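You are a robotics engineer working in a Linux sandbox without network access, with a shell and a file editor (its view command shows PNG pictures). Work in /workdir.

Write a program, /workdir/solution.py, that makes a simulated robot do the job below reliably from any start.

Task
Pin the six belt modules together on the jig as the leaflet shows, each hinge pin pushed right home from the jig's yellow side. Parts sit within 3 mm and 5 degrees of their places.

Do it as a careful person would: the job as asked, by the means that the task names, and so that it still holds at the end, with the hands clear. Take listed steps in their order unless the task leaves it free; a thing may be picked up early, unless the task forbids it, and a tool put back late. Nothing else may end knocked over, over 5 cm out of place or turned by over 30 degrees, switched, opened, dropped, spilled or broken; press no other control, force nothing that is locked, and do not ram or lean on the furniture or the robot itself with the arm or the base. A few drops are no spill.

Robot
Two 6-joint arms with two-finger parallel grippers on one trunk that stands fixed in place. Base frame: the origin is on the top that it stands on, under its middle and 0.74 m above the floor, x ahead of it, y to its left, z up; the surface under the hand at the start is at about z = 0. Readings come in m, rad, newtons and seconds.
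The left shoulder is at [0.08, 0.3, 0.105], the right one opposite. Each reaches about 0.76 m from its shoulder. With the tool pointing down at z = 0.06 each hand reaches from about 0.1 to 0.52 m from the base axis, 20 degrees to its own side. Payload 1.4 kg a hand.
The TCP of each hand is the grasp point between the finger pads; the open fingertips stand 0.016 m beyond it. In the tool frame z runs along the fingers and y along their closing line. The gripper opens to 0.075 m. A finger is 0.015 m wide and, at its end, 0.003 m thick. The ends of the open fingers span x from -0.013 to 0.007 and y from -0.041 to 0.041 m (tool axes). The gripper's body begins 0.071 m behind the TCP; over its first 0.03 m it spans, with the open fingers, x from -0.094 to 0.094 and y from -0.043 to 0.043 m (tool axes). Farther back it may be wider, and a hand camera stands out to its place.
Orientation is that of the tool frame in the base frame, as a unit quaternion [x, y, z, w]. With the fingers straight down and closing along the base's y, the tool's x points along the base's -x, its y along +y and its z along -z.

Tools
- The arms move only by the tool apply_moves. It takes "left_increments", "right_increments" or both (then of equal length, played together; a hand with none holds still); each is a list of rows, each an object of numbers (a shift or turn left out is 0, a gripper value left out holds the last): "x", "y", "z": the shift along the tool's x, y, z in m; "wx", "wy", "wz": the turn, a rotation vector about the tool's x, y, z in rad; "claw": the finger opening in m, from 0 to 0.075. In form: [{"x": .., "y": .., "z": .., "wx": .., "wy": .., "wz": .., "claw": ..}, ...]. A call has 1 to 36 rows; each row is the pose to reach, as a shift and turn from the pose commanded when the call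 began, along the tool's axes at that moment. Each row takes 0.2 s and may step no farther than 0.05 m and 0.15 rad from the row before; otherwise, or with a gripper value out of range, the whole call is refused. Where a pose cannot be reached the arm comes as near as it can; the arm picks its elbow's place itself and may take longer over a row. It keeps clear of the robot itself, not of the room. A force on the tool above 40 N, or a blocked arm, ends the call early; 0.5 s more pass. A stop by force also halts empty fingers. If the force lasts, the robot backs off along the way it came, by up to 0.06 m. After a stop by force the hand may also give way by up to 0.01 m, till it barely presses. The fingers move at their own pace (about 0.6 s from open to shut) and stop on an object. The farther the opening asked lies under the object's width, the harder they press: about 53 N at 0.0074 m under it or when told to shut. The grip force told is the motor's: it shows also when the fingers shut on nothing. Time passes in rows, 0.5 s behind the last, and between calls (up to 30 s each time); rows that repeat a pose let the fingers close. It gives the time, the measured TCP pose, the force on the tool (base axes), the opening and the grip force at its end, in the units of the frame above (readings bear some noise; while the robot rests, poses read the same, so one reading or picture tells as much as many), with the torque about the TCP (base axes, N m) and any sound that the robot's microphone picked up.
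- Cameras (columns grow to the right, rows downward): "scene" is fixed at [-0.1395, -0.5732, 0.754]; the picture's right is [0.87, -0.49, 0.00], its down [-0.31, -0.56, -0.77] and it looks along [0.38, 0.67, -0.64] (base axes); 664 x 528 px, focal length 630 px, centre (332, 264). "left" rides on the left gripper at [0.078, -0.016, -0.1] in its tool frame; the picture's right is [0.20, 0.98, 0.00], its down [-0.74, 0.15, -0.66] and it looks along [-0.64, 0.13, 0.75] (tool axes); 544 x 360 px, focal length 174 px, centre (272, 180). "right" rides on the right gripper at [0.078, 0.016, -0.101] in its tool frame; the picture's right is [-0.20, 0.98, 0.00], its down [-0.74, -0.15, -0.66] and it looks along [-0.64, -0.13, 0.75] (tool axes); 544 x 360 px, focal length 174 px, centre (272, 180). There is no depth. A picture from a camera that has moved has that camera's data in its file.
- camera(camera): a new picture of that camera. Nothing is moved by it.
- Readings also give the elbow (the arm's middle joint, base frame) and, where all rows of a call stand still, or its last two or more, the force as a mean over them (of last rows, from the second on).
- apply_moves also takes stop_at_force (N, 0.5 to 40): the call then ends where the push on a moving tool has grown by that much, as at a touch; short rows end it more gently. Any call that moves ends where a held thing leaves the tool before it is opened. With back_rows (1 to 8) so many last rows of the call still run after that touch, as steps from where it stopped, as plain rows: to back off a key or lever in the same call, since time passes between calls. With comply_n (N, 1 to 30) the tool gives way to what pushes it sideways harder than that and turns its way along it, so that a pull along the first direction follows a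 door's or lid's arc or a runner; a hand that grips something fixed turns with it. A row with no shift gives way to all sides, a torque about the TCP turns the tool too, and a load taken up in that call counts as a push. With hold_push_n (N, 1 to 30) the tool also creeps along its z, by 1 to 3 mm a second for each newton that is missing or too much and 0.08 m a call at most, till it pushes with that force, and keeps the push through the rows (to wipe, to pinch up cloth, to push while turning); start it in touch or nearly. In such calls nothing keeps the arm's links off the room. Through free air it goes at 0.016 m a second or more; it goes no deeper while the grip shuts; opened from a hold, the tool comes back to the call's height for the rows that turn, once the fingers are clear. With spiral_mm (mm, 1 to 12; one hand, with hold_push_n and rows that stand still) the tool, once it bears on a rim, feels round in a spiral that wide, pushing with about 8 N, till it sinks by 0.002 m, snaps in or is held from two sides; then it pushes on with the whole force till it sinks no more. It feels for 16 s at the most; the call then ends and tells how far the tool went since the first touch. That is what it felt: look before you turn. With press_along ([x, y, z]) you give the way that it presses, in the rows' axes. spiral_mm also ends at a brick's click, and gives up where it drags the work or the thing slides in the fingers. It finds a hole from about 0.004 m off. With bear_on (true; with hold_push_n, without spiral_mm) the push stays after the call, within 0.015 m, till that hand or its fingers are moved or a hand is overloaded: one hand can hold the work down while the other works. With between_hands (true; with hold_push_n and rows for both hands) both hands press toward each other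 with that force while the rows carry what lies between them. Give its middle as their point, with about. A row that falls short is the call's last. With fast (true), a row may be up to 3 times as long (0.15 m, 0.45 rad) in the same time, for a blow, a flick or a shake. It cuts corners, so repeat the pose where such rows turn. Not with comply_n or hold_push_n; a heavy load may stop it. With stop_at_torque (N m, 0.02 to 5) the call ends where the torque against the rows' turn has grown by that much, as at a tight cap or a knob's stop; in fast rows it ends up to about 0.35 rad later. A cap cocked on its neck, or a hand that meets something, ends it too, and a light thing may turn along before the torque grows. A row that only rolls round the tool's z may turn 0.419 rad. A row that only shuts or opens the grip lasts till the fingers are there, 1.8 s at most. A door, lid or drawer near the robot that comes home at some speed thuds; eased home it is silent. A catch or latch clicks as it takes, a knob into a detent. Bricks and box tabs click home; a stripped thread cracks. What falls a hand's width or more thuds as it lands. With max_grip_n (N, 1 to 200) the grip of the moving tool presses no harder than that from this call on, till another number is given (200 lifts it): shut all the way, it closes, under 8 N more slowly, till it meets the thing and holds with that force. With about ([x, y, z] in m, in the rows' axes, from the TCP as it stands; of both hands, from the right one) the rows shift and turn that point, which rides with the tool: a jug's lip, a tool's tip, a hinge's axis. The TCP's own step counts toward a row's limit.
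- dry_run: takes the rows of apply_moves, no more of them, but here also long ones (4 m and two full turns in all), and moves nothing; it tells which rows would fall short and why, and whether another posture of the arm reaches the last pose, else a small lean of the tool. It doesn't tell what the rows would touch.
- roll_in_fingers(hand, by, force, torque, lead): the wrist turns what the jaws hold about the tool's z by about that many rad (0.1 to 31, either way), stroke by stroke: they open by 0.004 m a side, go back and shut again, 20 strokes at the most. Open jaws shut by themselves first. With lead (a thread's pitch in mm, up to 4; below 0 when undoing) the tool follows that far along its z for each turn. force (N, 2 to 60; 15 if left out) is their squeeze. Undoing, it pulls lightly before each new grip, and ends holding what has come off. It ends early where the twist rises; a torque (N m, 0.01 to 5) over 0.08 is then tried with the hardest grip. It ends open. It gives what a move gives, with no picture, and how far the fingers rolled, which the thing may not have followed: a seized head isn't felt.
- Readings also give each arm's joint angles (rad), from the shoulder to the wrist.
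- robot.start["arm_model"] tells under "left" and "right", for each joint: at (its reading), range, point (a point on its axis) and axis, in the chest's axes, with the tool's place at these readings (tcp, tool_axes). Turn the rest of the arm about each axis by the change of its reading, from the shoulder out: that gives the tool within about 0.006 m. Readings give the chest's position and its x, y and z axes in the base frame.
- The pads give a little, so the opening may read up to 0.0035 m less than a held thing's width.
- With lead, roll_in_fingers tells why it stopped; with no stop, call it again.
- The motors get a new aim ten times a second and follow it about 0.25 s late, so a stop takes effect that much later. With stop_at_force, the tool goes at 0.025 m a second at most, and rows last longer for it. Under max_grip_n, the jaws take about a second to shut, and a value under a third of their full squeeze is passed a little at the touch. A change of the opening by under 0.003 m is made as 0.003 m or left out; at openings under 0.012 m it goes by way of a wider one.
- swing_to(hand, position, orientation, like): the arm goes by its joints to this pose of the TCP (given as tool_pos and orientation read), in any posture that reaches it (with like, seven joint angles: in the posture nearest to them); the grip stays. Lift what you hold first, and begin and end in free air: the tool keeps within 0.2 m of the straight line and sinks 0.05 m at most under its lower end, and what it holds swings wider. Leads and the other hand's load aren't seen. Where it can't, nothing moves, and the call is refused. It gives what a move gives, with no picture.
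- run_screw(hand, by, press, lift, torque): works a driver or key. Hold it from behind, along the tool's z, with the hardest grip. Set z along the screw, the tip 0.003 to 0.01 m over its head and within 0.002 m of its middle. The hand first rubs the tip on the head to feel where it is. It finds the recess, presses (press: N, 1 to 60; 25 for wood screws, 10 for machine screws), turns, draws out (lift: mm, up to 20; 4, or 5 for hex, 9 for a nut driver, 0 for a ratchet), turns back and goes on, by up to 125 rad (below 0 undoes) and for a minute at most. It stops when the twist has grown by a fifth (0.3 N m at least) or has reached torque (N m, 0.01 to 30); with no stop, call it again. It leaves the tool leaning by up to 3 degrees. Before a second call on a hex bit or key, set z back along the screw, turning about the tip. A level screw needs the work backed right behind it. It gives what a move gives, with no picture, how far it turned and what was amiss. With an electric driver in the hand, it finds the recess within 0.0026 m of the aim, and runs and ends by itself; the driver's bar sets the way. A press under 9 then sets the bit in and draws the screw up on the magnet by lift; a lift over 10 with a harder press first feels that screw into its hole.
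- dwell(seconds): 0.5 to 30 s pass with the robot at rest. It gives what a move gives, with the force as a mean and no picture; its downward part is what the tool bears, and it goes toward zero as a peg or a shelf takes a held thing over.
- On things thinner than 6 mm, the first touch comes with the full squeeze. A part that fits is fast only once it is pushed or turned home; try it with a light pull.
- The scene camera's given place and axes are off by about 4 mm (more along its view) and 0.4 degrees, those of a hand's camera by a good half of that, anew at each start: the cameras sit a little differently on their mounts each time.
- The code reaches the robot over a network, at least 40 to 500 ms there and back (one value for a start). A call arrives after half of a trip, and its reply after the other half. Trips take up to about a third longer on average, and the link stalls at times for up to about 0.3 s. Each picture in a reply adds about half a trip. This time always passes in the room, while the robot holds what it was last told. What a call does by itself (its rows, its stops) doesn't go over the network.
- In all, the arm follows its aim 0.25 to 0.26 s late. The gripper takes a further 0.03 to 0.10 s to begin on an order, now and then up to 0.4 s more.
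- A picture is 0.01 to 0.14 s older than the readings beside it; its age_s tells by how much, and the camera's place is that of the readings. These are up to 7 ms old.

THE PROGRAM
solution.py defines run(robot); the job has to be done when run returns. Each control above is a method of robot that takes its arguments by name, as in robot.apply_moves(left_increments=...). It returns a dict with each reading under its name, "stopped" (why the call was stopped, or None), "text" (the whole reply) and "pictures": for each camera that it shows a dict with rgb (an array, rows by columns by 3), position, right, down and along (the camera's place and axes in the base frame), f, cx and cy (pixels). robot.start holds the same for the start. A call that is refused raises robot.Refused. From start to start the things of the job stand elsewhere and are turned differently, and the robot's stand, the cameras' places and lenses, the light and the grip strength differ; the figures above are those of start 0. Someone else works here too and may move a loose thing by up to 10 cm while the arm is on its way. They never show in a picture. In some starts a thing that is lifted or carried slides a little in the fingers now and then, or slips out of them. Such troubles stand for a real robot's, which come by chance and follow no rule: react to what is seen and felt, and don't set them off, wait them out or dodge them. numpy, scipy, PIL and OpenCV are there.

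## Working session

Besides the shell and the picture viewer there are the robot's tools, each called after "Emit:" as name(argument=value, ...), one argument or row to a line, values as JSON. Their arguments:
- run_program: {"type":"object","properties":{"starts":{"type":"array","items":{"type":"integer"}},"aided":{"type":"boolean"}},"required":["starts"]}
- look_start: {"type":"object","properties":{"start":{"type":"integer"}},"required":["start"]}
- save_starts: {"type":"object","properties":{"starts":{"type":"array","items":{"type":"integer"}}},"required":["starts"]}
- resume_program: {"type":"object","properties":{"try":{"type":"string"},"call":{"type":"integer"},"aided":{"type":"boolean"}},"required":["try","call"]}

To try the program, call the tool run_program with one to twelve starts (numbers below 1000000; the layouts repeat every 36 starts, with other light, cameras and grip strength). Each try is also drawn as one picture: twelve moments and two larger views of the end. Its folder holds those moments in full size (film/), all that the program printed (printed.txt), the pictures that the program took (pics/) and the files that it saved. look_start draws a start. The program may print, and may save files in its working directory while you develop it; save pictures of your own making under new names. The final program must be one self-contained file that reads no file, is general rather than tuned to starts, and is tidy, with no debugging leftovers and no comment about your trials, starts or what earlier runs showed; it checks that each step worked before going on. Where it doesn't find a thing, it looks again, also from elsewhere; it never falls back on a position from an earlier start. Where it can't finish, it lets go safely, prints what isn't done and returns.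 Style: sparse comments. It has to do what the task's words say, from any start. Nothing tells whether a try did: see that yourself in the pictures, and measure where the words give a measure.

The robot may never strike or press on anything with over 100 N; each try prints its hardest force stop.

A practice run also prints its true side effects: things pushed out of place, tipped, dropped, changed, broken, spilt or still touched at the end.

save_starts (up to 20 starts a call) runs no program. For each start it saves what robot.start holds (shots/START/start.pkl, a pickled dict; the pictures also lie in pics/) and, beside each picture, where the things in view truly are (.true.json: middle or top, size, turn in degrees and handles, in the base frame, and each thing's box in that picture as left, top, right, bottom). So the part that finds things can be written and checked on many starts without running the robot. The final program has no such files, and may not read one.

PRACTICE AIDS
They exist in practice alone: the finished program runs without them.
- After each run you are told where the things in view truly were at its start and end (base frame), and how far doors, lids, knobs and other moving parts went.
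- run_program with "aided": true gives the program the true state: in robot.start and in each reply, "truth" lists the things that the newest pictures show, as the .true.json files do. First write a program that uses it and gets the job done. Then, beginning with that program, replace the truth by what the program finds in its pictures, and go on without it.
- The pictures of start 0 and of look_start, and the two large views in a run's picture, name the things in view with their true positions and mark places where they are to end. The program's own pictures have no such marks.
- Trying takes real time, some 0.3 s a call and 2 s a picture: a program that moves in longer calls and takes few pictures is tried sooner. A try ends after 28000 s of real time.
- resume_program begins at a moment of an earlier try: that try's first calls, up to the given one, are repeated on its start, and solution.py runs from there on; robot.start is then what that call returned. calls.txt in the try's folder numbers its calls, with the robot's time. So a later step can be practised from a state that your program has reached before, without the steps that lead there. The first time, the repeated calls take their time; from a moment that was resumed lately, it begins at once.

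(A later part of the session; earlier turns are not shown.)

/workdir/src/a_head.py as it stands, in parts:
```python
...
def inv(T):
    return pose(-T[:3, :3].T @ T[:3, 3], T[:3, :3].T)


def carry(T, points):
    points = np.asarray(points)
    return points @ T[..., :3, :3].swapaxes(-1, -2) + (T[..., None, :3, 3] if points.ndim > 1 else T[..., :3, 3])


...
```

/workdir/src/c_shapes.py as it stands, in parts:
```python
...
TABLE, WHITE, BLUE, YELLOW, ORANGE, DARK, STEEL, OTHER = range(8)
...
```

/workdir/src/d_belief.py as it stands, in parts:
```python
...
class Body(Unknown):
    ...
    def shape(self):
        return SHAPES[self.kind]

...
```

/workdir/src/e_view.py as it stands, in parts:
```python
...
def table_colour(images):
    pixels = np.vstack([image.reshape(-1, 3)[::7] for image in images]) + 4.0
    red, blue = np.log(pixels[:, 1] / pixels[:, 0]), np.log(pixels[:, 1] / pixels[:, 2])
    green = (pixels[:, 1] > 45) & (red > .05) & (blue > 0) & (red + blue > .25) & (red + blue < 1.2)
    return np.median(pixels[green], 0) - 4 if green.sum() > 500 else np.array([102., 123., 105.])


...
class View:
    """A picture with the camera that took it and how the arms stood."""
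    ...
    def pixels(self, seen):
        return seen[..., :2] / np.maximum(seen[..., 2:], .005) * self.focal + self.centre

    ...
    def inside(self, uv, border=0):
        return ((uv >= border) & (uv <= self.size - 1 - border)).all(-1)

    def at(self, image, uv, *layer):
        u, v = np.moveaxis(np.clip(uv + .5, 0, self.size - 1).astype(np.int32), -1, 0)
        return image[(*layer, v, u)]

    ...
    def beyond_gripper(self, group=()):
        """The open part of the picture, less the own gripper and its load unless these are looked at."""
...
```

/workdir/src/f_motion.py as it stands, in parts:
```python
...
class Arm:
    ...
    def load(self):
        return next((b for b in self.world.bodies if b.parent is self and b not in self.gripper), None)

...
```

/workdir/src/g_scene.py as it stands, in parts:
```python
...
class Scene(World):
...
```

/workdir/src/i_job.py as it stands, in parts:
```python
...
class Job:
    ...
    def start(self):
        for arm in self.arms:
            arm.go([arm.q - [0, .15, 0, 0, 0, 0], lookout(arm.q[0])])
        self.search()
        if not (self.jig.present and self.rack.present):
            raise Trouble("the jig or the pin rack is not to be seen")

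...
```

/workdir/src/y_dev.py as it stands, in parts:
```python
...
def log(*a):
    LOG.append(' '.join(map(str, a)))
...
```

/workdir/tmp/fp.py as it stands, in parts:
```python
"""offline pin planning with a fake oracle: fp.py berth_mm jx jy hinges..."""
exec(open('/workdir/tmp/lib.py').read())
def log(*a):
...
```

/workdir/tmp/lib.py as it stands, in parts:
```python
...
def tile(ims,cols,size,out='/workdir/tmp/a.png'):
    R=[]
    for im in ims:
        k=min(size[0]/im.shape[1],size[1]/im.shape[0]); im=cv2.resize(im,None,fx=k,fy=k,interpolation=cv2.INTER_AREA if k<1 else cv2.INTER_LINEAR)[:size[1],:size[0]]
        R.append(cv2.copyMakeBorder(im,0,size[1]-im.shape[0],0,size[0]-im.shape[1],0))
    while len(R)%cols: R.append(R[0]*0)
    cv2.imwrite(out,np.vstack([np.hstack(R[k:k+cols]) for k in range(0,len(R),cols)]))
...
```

View /workdir/runs/021_start150/film.png

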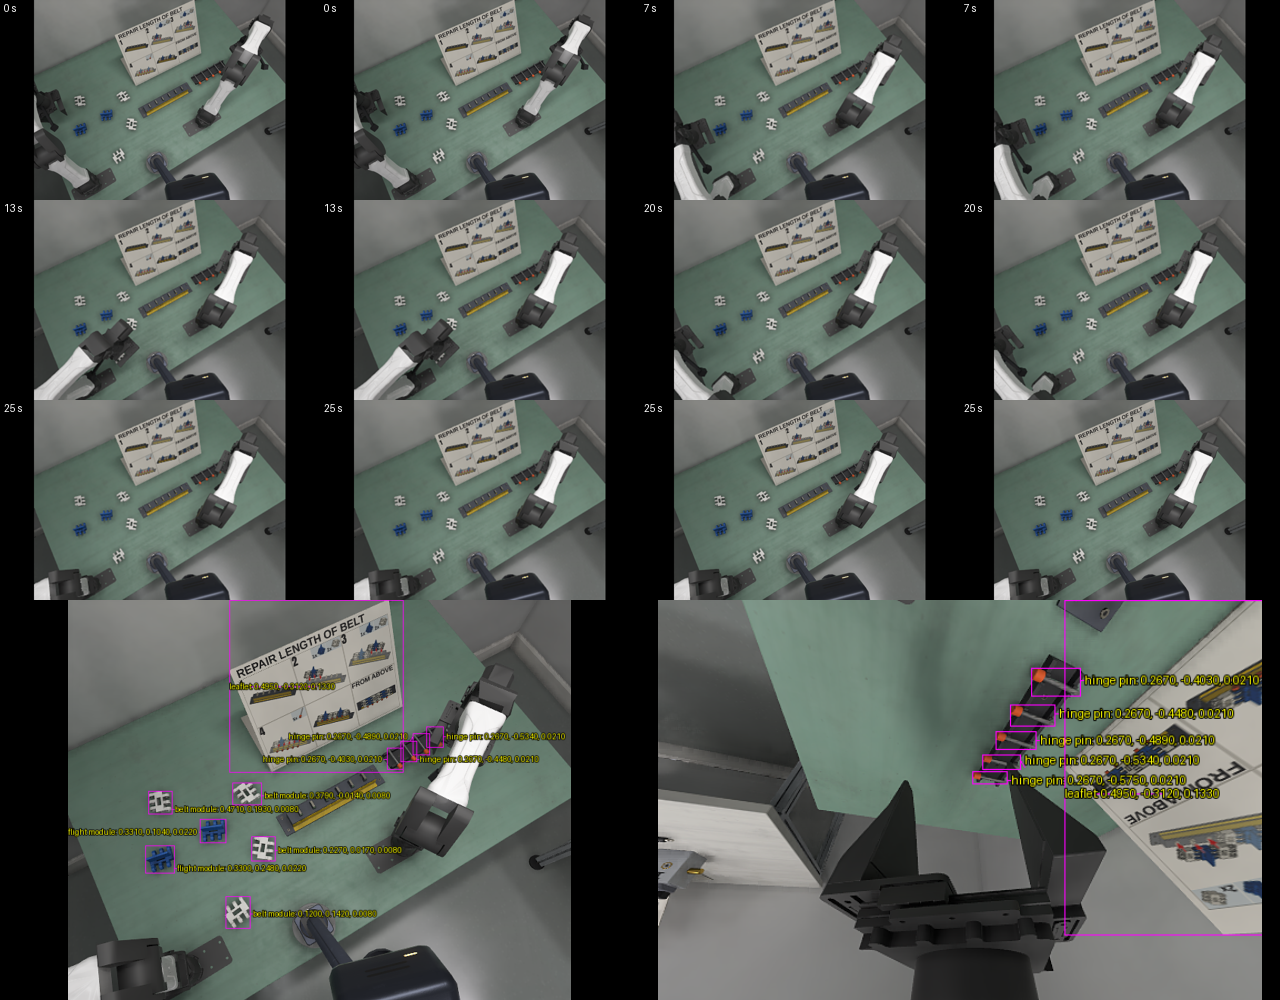

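```bash
cd /workdir && python - <<'E'
import cv2,numpy as np,pickle,json
r='runs/021_start150/pics/'
ims=[cv2.imread(r+f) for f in ('021_left.png','018_left.png','000_left.png')]+[cv2.resize(cv2.imread(r+'000_scene.png'),(544,360))]
ims=[((i/255.)**.6*255).astype(np.uint8) for i in ims]
cv2.imwrite('tmp/a.png',np.vstack([np.hstack(ims[:2]),np.hstack(ims[2:])]))
L=pickle.load(open('runs/021_start150/log.pkl','rb')); x=L[-1][2]; print(x['left_tool_pos'],x['left_joint angles'],x['left_elbow'])
for n in range(36):
    s=pickle.load(open(f'shots/{n}/start.pkl','rb')); print(n,np.round(s['pictures']['scene']['position'],2).tolist(),end='; ')
E
```

```text
[0.1335, 0.5129, 0.2166] [-1.236, -0.19, 0.0, 1.611, 1.45, 1.574, -0.005] [0.0499, 0.2721, 0.364]
0 [-0.14, -0.57, 0.75]; 1 [-0.28, 0.28, 0.94]; 2 [-0.01, 0.58, 0.93]; 3 [-0.22, -0.86, 0.72]; 4 [-0.83, -0.67, 1.27]; 5 [-0.28, -0.78, 0.8]; 6 [-0.37, -0.87, 0.38]; 7 [-0.05, 0.14, 1.1]; 8 [-0.18, -0.68, 0.91]; 9 [-0.22, -0.49, 0.82]; 10 [-0.24, -0.35, 0.87]; 11 [-0.11, -0.02, 0.62]; 12 [-1.19, -0.94, 0.77]; 13 [-0.08, 0.24, 1.04]; 14 [-0.23, -0.42, 0.97]; 15 [-0.31, 0.51, 0.85]; 16 [-0.09, -0.02, 0.63]; 17 [-0.0, -0.57, 0.77]; 18 [-0.42, -0.85, 0.78]; 19 [-0.31, -1.09, 0.99]; 20 [0.17, 0.62, 0.84]; 21 [-0.43, -0.56, 0.78]; 22 [-0.18, -0.57, 0.69]; 23 [-0.2, 0.37, 0.94]; 24 [0.09, -0.93, 0.33]; 25 [-0.07, 0.59, 0.95]; 26 [-0.02, -1.23, 0.87]; 27 [-0.72, 0.6, 0.84]; 28 [-0.07, 0.16, 1.09]; 29 [-0.15, -0.33, 0.93]; 30 [-0.29, -1.13, 0.46]; 31 [-0.32, 0.26, 0.88]; 32 [-0.17, 0.28, 0.97]; 33 [-0.52, -0.76, 1.02]; 34 [-0.35, -0.82, 1.04]; 35 [-0.19, -0.9, 1.58]; 
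```

View /workdir/tmp/a.png

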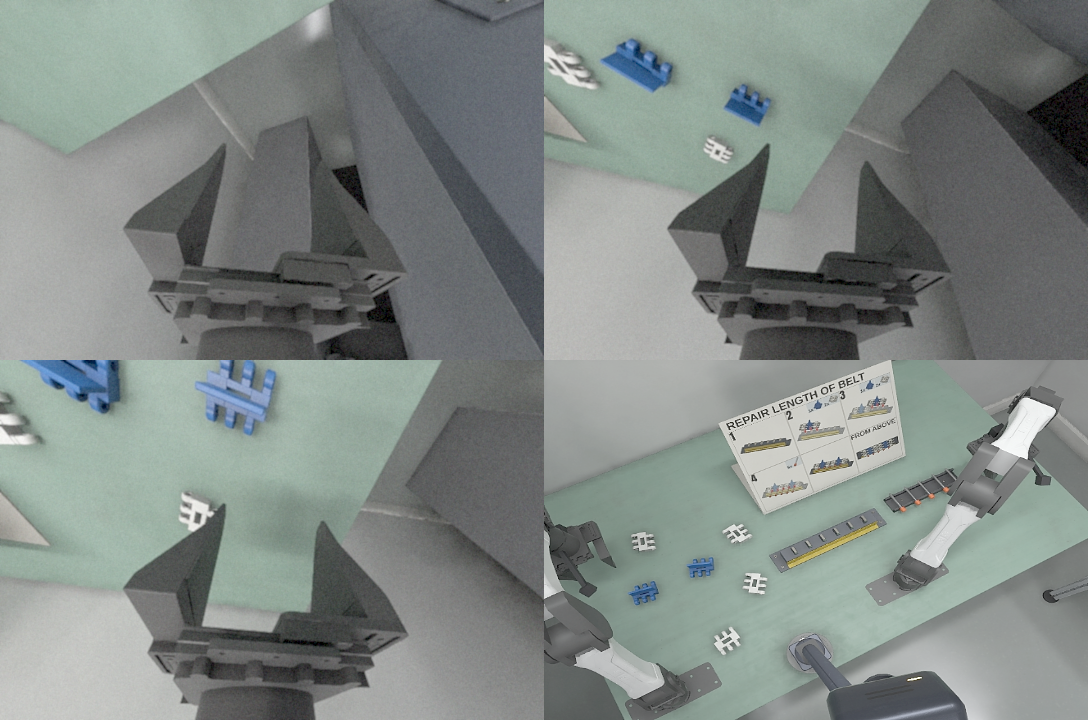

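```bash
cd /workdir && cat > tmp/tb.py <<'E'
exec(open('/workdir/tmp/lib.py').read())
ims=[]
for n in range(36):
    class R: start=pickle.load(open(f'/workdir/shots/{n}/start.pkl','rb'))
    sc=Scene(R); P=R.start['pictures']
    xs,ys=np.arange(1.,-.4,-.01),np.arange(1.2,-1.2,-.01); G=np.stack([*np.meshgrid(xs,ys,indexing='ij'),np.zeros((len(xs),len(ys)))],-1)
    top=np.zeros(G.shape,np.uint8)
    for name,cam in (('scene',sc.camera),('left',sc.arms[0].camera),('right',sc.arms[1].camera)):
        v=View(sc,cam,P[name],table_colour([P[name]['rgb']])); seen=carry(inv(cam.pose),G.reshape(-1,3)); uv=v.pixels(seen)
        ok=((seen[:,2]>.05)&v.inside(uv)&v.at(v.beyond_gripper(),uv)).reshape(G.shape[:2]); col=v.at(v.rgb[:,:,::-1],uv).reshape(G.shape); g=v.at(v.maps[TABLE],uv).reshape(G.shape[:2])>.5
        m=ok&((top.sum(-1)==0)|g); top[m]=col[m]
    top=((top/255.)**.7*255).astype(np.uint8)
    for y in (.3,-.3): cv2.circle(top,(int((1.2-y)*100),94),4,(0,0,255),-1)
    for y in (.6,-.6): cv2.line(top,(int((1.2-y)*100),0),(int((1.2-y)*100),140),(0,255,255),1)
    cv2.putText(top,str(n),(2,14),0,.5,(0,255,255),1); ims.append(top)
tile(ims,6,(260,152))
E
python tmp/tb.py
```

```text
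(no output)
```

View /workdir/tmp/a.png

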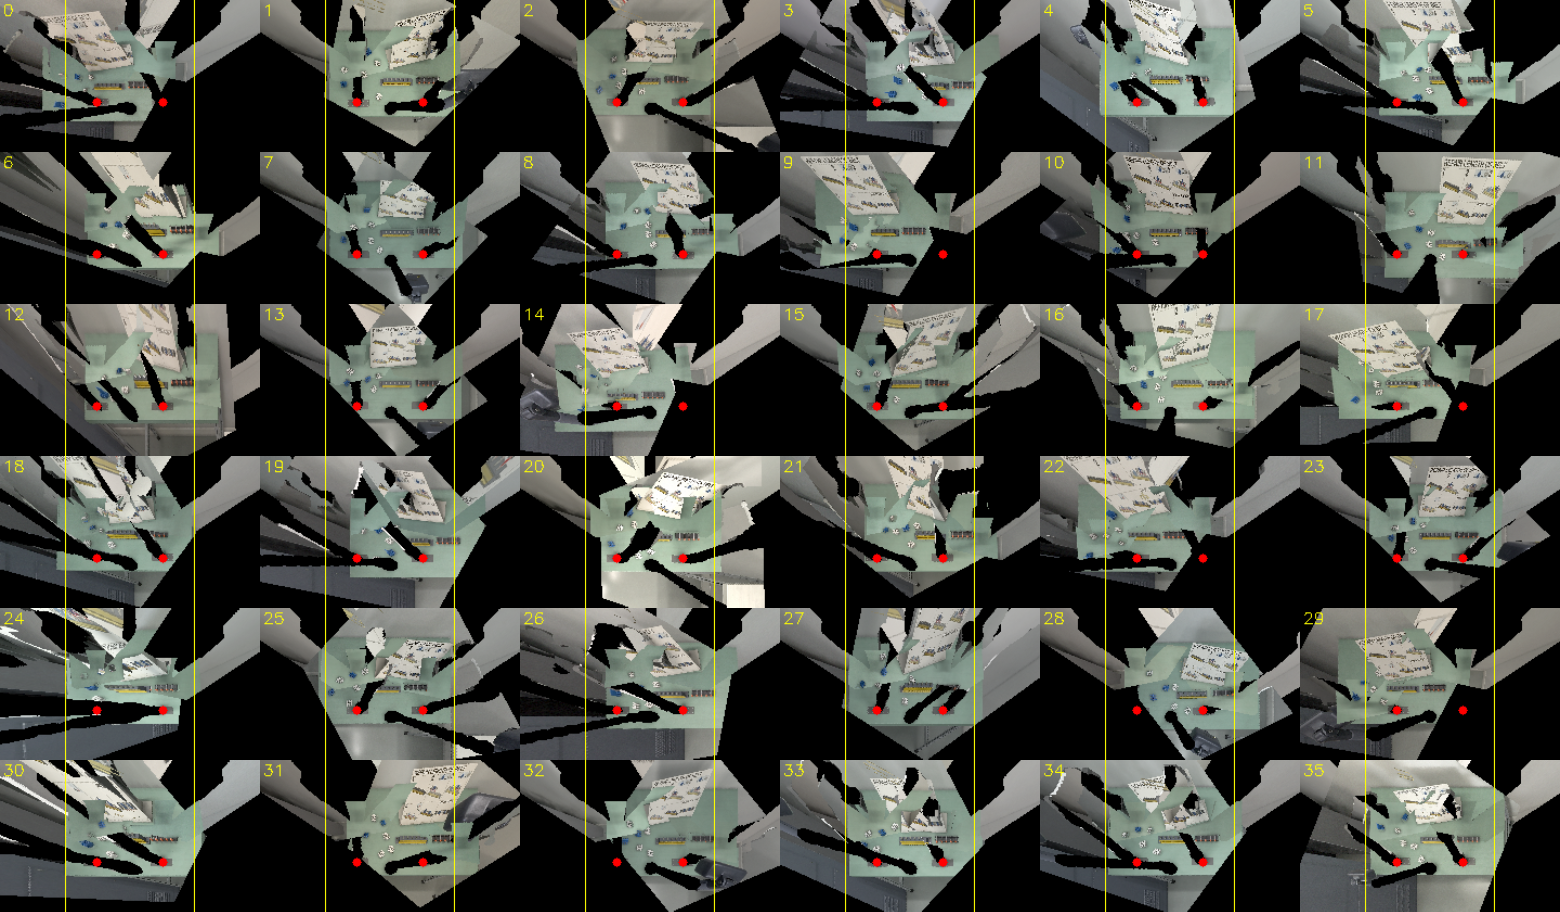

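```bash
cd /workdir && ls && wc -l src/*.py && cat src/a_head.py src/b_arm.py src/f_motion.py
```

```text
build.sh
cal.py
old
pics
runs
shots
solution.py
src
start0
tmp
   69 src/a_head.py
   64 src/b_arm.py
  130 src/c_shapes.py
  111 src/d_belief.py
  289 src/e_view.py
  269 src/f_motion.py
  286 src/g_scene.py
  211 src/h_plan.py
  392 src/i_job.py
   67 src/y_dev.py
   10 src/z_run.py
 1898 total
import collections
import contextlib
import itertools
import re

import cv2
import numpy as np
from scipy.spatial import ConvexHull
from scipy.spatial.transform import Rotation

X, Y, Z = np.eye(3)


# ---------------------------------------------------------------- poses

def rot(vector):
    return cv2.Rodrigues(np.asarray(vector, float))[0]


def rotvec(matrix):
    return Rotation.from_matrix(matrix).as_rotvec()


def pose(p=(0, 0, 0), R=np.eye(3)):
    T = np.eye(4)
    T[:3, :3], T[:3, 3] = R, p
    return T


def turned(vector):
    return pose(R=rot(vector))


def degrees(first, last, step):
    return np.radians(np.arange(first, last + 1, step))


def inv(T):
    return pose(-T[:3, :3].T @ T[:3, 3], T[:3, :3].T)


def carry(T, points):
    points = np.asarray(points)
    return points @ T[..., :3, :3].swapaxes(-1, -2) + (T[..., None, :3, 3] if points.ndim > 1 else T[..., :3, 3])


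def nudged(T, step):
    return pose(T[:3, 3] + step[:3], rot(step[3:]) @ T[:3, :3])


def gap(A, B):
    """The shift and turn, in base axes, that take pose A to pose B."""
    return np.r_[B[:3, 3] - A[:3, 3], rotvec(B[:3, :3] @ A[:3, :3].T)]


def skew(v):
    return np.array([[0, -v[2], v[1]], [v[2], 0, -v[0]], [-v[1], v[0], 0]])


def norm(v):
    return np.linalg.norm(v, axis=-1)


def unit(v):
    return v / np.maximum(norm(v), 1e-12)[..., None]


def dot(a, b):
    return (a * b).sum(-1)


# ---------------------------------------------------------------- kinematics
# Joint values are those of the left arm; the right arm is its mirror image.

SIDE = {"left": 1, "right": -1}
LOW = np.array([-2.583, -1.536, 0.035, -1.536, 0.035, -2.059])
HIGH = np.array([3.019, 2.059, 3.054, 1.536, 3.107, 2.059])
OFFSETS = np.array([[.06, .3, 0], [.02, 0, .105], [0, 0, .264], [-.06, 0, .245], [0, 0, .074], [0, 0, .1663]])
AXES = np.array([-Z, Y, Y, Y, -X, -Z])
ZEROS = np.array([0, 0, 0, 0, np.pi / 2, 0])
TCP_OFFSET = 0.044
DOWN = np.diag([-1., 1., -1.])


def link_frames(hand, q):
    """Frames of the six links for joint values (..., 6); the last one is the tool's."""
    q = np.asarray(q) - ZEROS
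    frames, T = [], np.eye(4)
    for j, (offset, axis) in enumerate(zip(OFFSETS, AXES)):
        K, angle = skew(axis), q[..., j, None, None]
        step = np.tile(pose(offset), q.shape[:-1] + (1, 1))
        step[..., :3, :3] += np.sin(angle) * K + (1 - np.cos(angle)) * (K @ K)
        T = T @ step
        frames.append(T)
    frames[-1] = T @ pose(TCP_OFFSET * X)
    mirror = np.array([1, SIDE[hand], 1, 1])
    return np.stack(frames, -3) * np.outer(mirror, mirror)


def tool_pose(hand, q):
    return link_frames(hand, q)[..., 5, :, :]


def joints_for(hand, T):
    """Joint values for tool poses (..., 4, 4); NaN where the arm is too short."""
    mirror = np.array([1, SIDE[hand], 1, 1])
    T = T * np.outer(mirror, mirror)
    x, y, z, p = np.moveaxis(T[..., :3, :], -1, 0)
    wrist = p - OFFSETS[5, 2] * z - TCP_OFFSET * x - OFFSETS[0]
    heading = np.arctan2(wrist[..., 1], wrist[..., 0])
    out = np.stack([np.cos(heading), np.sin(heading), 0 * heading], -1)
    across = np.cross(Z, out)
    pitch = np.arctan2(dot(z, out), z[..., 2]) % (2 * np.pi)
    u = dot(wrist, out) - OFFSETS[4, 2] * np.sin(pitch) - OFFSETS[1, 0]
    v = wrist[..., 2] - OFFSETS[4, 2] * np.cos(pitch) - OFFSETS[1, 2]
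    upper, fore = norm(OFFSETS[2:4])
    with np.errstate(invalid="ignore"):
        bend = np.arccos((u * u + v * v - upper ** 2 - fore ** 2) / (2 * upper * fore))
    shoulder = np.arctan2(u, v) - np.arctan2(fore * np.sin(bend), upper + fore * np.cos(bend))
    elbow = bend + np.arctan2(-OFFSETS[3, 0], OFFSETS[3, 2])
    return np.stack([-heading, shoulder, elbow, pitch - shoulder - elbow,
                     np.arccos(np.clip(-dot(z, across), -1, 1)),
                     np.arctan2(-dot(x, across), dot(y, across))], -1)


def slack(q):
    """How far the joints are from their limits, in rad."""
    return np.nan_to_num(np.minimum(q - LOW, HIGH - q), nan=-1).min(-1)


def jacobian(hand, q):
    T = tool_pose(hand, q)
    return np.stack([gap(T, moved) for moved in tool_pose(hand, q + 1e-5 * np.eye(6))], 1) / 1e-5


# ---------------------------------------------------------------- the arms

def chain(a, b, radius, count):
    return np.c_[np.linspace(a, b, count), np.full(count, radius)] * MM


def skin(shape, spacing):
    """Points on the edges of a shape's solids."""
    points = np.vstack([np.linspace(a, b, int(norm(b - a) / spacing) + 2)
                        for solid in shape for a, b, _, _ in Solid(solid.corners / MM, OTHER).edges])
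    return points[np.unique((points / (.4 * spacing)).round(), axis=0, return_index=True)[1]]


# Balls (x, y, z, radius) that fill each link, in its own frame; the gripper's are in the tool's.
LINKS = [np.vstack([chain((0, 0, 20), (0, 0, 62), 39, 3), chain((20, -14, 105), (20, 14, 105), 38, 2)]),
         chain((0, 0, 40), (0, 0, 240), 34, 8),
         np.vstack([chain((0, 0, 0), (-50, 0, 40), 50, 3), chain((-60, 0, 75), (-60, 0, 215), 33, 6)]),
         np.vstack([chain((0, -10, 0), (0, 10, 0), 36, 2), chain((-25, 0, 40), (-55, 0, 74), 35, 2)]),
         chain((0, 0, 0), (0, 0, 50), 35, 3),
         np.vstack([chain((x, -38, -76), (x, 38, -76), 19, 5) for x in (-78, -55, -30, -7)]
                   + [chain((-10, 0, -115), (60, -16, -120), 12, 5), chain((87, -16, -111), (87, -16, -111), 23, 1)])]
LINK_BALLS = sum(map(len, LINKS[:3]))
POST_BALLS, TURRET_BALLS = len(LINKS[0]) + len(LINKS[1]), len(LINKS[0])
TRUNK = np.vstack([chain((0, 0, 10), (0, 0, 20), 58, 2), chain((0, 0, 60), (-8, 0, 90), 40, 2),
                   chain((-14, 0, 110), (-155, 0, 560), 28, 14)])
FINGER_SKIN = skin(SHAPES["finger+"].blocks, 5 * MM)
LOAD_SKIN = {kind: skin(SHAPES[kind].blocks, 12 * MM) for kind in (WHITE, BLUE, ORANGE)}
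MOUNT = pose([.078, -.016, -.101], Rotation.from_matrix(
    [[.2035, -.7386, -.6427], [.9791, .1535, .1337], [0, -.6564, .7544]]).as_matrix())

OPEN = 0.075
STIFFNESS = np.array([80, 80, 80, 10, 10, 10])                  # N m / rad
FRICTION = np.array([.003, .0055, .005, .004, .003, .004])       # rad by which a moving joint trails
BIAS = np.array([.02, .02, .02, .04, .04, .04])                 # how far the joints truly stand from their readings
PLAY = np.array([.003, .004, .004, .006, .006, .006])           # the part of that which changes with posture
SHIVER = [np.array([.6, 1, -1, 1, .8, .8]) * a * (-1) ** k for k, a in enumerate(np.linspace(.023, .005, 11))]


class Trouble(Exception):
    """A step did not work out."""


class Arm:
    def __init__(self, world, robot, hand):
        self.world, self.robot, self.hand, self.side = world, robot, hand, SIDE[hand]
        self.bias, self.play = Unknown(world, np.zeros(6), BIAS), Unknown(world, np.zeros(6), PLAY)
        mount = np.diag([1, self.side, 1, 1]) @ MOUNT @ np.diag([self.side, 1, 1, 1])
        self.camera = Body(world, None, mount, spread(2 * MM, 2 * MM, .003, .003), self)
        self.fingers = [Body(world, kind, pose(), np.zeros(6), self) for kind in ("finger+", "finger-")]
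        self.gripper = self.fingers + [Body(world, "palm", pose(), np.zeros(6), self)]
        self.links = [balls * [1, self.side, 1, 1] for balls in LINKS]
        self.read, self.cached = np.zeros(6), (None, None)
        self.note(robot.start)
        self.command = tool_pose(hand, self.read)
        world.arms.append(self)

    def note(self, reply):
        read = np.delete(np.array(reply[self.hand + "_joint angles"], float), 2)
        miss = reply[self.hand + "_tool_pos"] - tool_pose(self.hand, read)[:3, 3]
        J = jacobian(self.hand, read)[:3]
        self.latest = read + J.T @ np.linalg.solve(J @ J.T + .002 * np.eye(3), miss), reply[self.hand + "_width"]
        self.assume(*self.latest)

    def assume(self, read, width):
        kept = np.exp(-norm(read - self.read))
        self.play.value = kept * self.play.value
        self.play.fade(kept, PLAY)
        self.read, self.width = read, width
        for finger, side in zip(self.fingers, (1, -1)):
            finger.value = pose(side * width / 2 * Y)

    @property
    def q(self):
        return self.read + self.bias.value + self.play.value

    @property
    def pose(self):
        key = self.q.tobytes()
        if key != self.cached[0]:
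            self.cached = key, tool_pose(self.hand, self.q)
        return self.cached[1]

    @property
    def load(self):
        return next((b for b in self.world.bodies if b.parent is self and b not in self.gripper), None)

    def sway(self):
        H = np.zeros((6, len(self.world.cov)))
        H[:, self.bias.slot] = H[:, self.play.slot] = twist_at(self.pose[:3, 3]) @ jacobian(self.hand, self.q)
        return H

    def balls(self, q):
        frames = link_frames(self.hand, q)
        places = np.concatenate([carry(frames[..., k, :, :], balls[:, :3]) for k, balls in enumerate(self.links)], -2)
        radii = np.broadcast_to(np.vstack(self.links)[:, 3:], places.shape[:-1] + (1,))
        return np.concatenate([places, radii], -1)

    # -- room to move

    def room(self, qs, width, load=None, ignore=(), floor=0.0, alone=False):
        """Per posture, three clearances: of the bulky parts, of the fingers and the load (kind, pose), and from the robot."""
        balls, tools = self.balls(qs), tool_pose(self.hand, qs)
        moving, own = balls[:, TURRET_BALLS:], balls[:, :POST_BALLS]
        fine = [(FINGER_SKIN + width / 2 * Y) * [1, side, 1] for side in (1, -1)]
        if load:
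            fine.append(carry(load[1], LOAD_SKIN[load[0]]))
        fine = carry(tools, np.vstack(fine))
        things = [(b.shape, b.pose) for b in self.world.bodies if not isinstance(b.parent, Arm) and b not in ignore]
        bulky = (nearness(things, moving[..., :3], .08) - moving[..., 3]).min(1)
        slim = np.minimum(nearness(things, fine, .03), fine[..., 2] - floor).min(1)
        other = next(arm for arm in self.world.arms if arm is not self)
        fixed = np.vstack([TRUNK, other.balls(PARKED if alone else other.q)])[None]
        tips = np.concatenate([fine[:, ::5], np.full(fine[:, ::5].shape[:2] + (1,), .002)], -1)
        berth = [apart(a, b) for a, b in ((moving, fixed), (balls[:, LINK_BALLS + 2:], own), (tips, fixed), (tips, own))]
        return np.array([bulky, slim, np.min(berth, 0)])

    def route(self, goal, width, beyond=()):
        """Joint waypoints to the goal that keep clear of everything known; the robot has to accept the postures beyond, too."""
        start, load = self.q, self.load and (self.load.kind, self.load.value)
        wanted = np.minimum([.012, .018, .035], self.room(np.array([start, goal]), width, load, floor=.03).min(1) - MM)

        def clear(a, b):
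            qs = np.linspace(a, b, int(abs(b - a).max() / .035) + 2)
            return all((self.room(part, width, load, floor=.03).T >= wanted).all() for part in (qs[::5], qs))

        rng, refusals = np.random.default_rng(0), 0
        for size in np.r_[0, np.linspace(.05, 1, 300)]:
            vias = [start + (goal - start) * share + size * np.array([.5, .6, .5, .4, .2, .6]) * rng.normal(size=6) - [0, .6 * size, 0, 0, 0, 0]
                    for share in np.sort(rng.random(rng.integers(1, 3) * (size > 0)))]
            path = [start, *(np.clip(via, LOW + [.1, .1, .45, .1, .3, .1], HIGH - .1) for via in vias), goal]
            if all(map(clear, path, path[1:])):
                rows = [q for a, b in zip(path, path[1:]) for q in np.linspace(a, b, 9)[1:]]
                accepted = self.accepted(np.array(rows + list(beyond)), width)
                if accepted == len(rows) + len(beyond):
                    return path[1:]
                refusals += 1 + 2 * (accepted == len(rows) - 1)
                if accepted >= len(rows) or refusals > 5:
                    break
        raise Trouble(f"the {self.hand} arm finds no free way")

    def accepted(self, qs, claw):
        """How many of these postures the robot would go through; it keeps further from itself than it has to."""
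        if self.room(qs, claw)[2].min() > .06:
            return len(qs)
        try:
            text = self.robot.dry_run(**self.rows(self.nominal(qs), claw))["text"]
        except self.robot.Refused:
            return 0
        short = re.search(r"fall short: rows? (\d+)", text)
        return int(short[1]) - 1 if short else len(qs)

    # -- moving

    def nominal(self, qs):
        """The tool's poses as the robot reads them at these true joint postures."""
        return tool_pose(self.hand, np.array(qs) - (self.q - self.read))

    def rows(self, poses, claw):
        rows, last = [], np.zeros(3)
        for T in inv(self.command) @ poses:
            turn = rotvec(T[:3, :3])
            last = min(turn, turn - 2 * np.pi * unit(turn), key=lambda vector: norm(vector - last))
            rows.append(dict(zip(("x", "y", "z", "wx", "wy", "wz"), map(float, np.r_[T[:3, 3], last]))))
        if claw is not None:
            rows[0]["claw"] = float(claw)
        return {self.hand + "_increments": rows}

    def send(self, qs, claw=None):
        """Plays true joint postures, one a row."""
        poses = self.nominal(qs)
        while len(poses):
            turns = np.array([norm(gap(self.command, T)[3:]) for T in poses[1:36]])
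            count = 1 + np.cumprod(turns < 2.6).sum()
            reply = self.robot.apply_moves(**self.rows(poses[:count], claw))
            for arm in self.world.arms:
                arm.note(reply)
            self.command, poses = poses[count - 1], poses[count:]
            if reply["stopped"] or any("out of reach" in key for key in reply):
                self.command = tool_pose(self.hand, self.read)
                raise Trouble(f"the {self.hand} arm was stopped: {reply['stopped'] or 'out of reach'}")

    def paced(self, path, speed):
        """Rows along joint waypoints that begin at the commanded posture and ease in and out."""
        rows, start = [], self.aimed
        for a, b in zip([start, *path], path):
            poses = tool_pose(self.hand, np.linspace(a, b, 9))
            steps = np.array([gap(A, B) for A, B in zip(poses, poses[1:])])
            count = int(8 * max(norm(steps[:, :3]).max() / (.2 * speed), norm(steps[:, 3:]).max() / .1)) + 1
            if count > 3:
                shares = np.cumsum(np.r_[.3, .6, np.ones(count - 1), .6, .3])
            else:
                shares = np.arange(1., count + 1)
            rows += [a + (b - a) * share / shares[-1] for share in shares]
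        return rows

    def go(self, path, speed=.15, claw=None, settle=False):
        """Follows joint waypoints. To settle is to shake off the joints' friction at the end."""
        rows = self.paced(path, speed)
        moves = np.diff([self.q, *rows], axis=0)
        rows = list(rows + FRICTION * np.tanh(moves / .002))
        rows += [path[-1] + shiver for shiver in SHIVER] + [path[-1]] if settle else rows[-1:]
        self.send(rows, claw)
        if settle:
            self.command = nudged(self.command, .35 * gap(self.command, tool_pose(self.hand, self.read)))

    @property
    def aimed(self):
        return joints_for(self.hand, self.command) + self.q - self.read

    def inch(self, T):
        """A short move in which each joint's command leads it by what friction was seen to take."""
        start, goal = self.aimed, self.posture(T)
        way = np.sign(goal - self.q)
        end = np.where(abs(goal - self.q) < .001, start, goal + way * np.clip((start - self.q) * way, .9 * FRICTION, 4 * FRICTION))
        self.send([end, end])

    def trim(self, T, tolerance, tries=4):
        """Corrects until the tool is near enough, and gives the miss that is left."""
        for _ in range(tries):
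            if (abs(gap(self.pose, T)[:3]) > tolerance).any():
                self.inch(T)
        return gap(self.pose, T)[:3]

    def grip(self, opening):
        self.send([self.q if opening else self.aimed] * 4, opening)

    def press(self, T, force):
        """Leans on something at this pose: the joints are sent as far beyond it as the force will bend them."""
        q = self.posture(T)
        bend = jacobian(self.hand, q)[:3].T @ force / STIFFNESS
        rise = np.linspace(0, 1, int(norm(force) / 1.5) + 3)[1:]
        self.send([q + share * bend for share in (*rise, 1, *rise[::-1], 0)])
        self.play.doubt(PLAY)

    def posture(self, T):
        q = joints_for(self.hand, T)
        if slack(q - (self.q - self.read)) < 0:
            raise Trouble(f"the {self.hand} arm cannot reach that far")
        return q

    def travel(self, T, claw=None, settle=False):
        self.go(self.route(self.posture(T), max(self.width, claw or 0)), claw=claw, settle=settle)

    def slide(self, *poses, speed=.06, claw=None, settle=False):
        """Goes to poses near at hand on straight lines."""
        rows = []
        for A, B in zip((self.pose,) + poses, poses):
            count = int(norm(gap(A, B)[:3]) / .03) + 1
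            rows += [self.posture(nudged(A, gap(A, B) * (k + 1) / count)) for k in range(count)]
        self.go(rows, speed, claw, settle)


def nearness(things, points, far, table=True):
    """Distance of points from the table and from things (shape, pose), exact up to far."""
    distance = points[..., 2].copy() if table else np.full(points.shape[:-1], far)
    for shape, T in things:
        local = carry(inv(T), points)
        near = ((local > shape.corners.min(0) - far) & (local < shape.corners.max(0) + far)).all(-1)
        if near.any():
            distance[near] = np.min([distance[near]] + [block.outside(local[near]) for block in shape.blocks], 0)
    return distance


def apart(a, b):
    """The least gap between two sets of balls, per posture."""
    square = dot(a[..., :3], a[..., :3])[..., None] + dot(b[..., :3], b[..., :3])[:, None] - 2 * a[..., :3] @ b[..., :3].swapaxes(1, 2)
    return (np.sqrt(np.maximum(square, 0)) - a[..., 3:] - b[:, None, :, 3]).min((1, 2))
```

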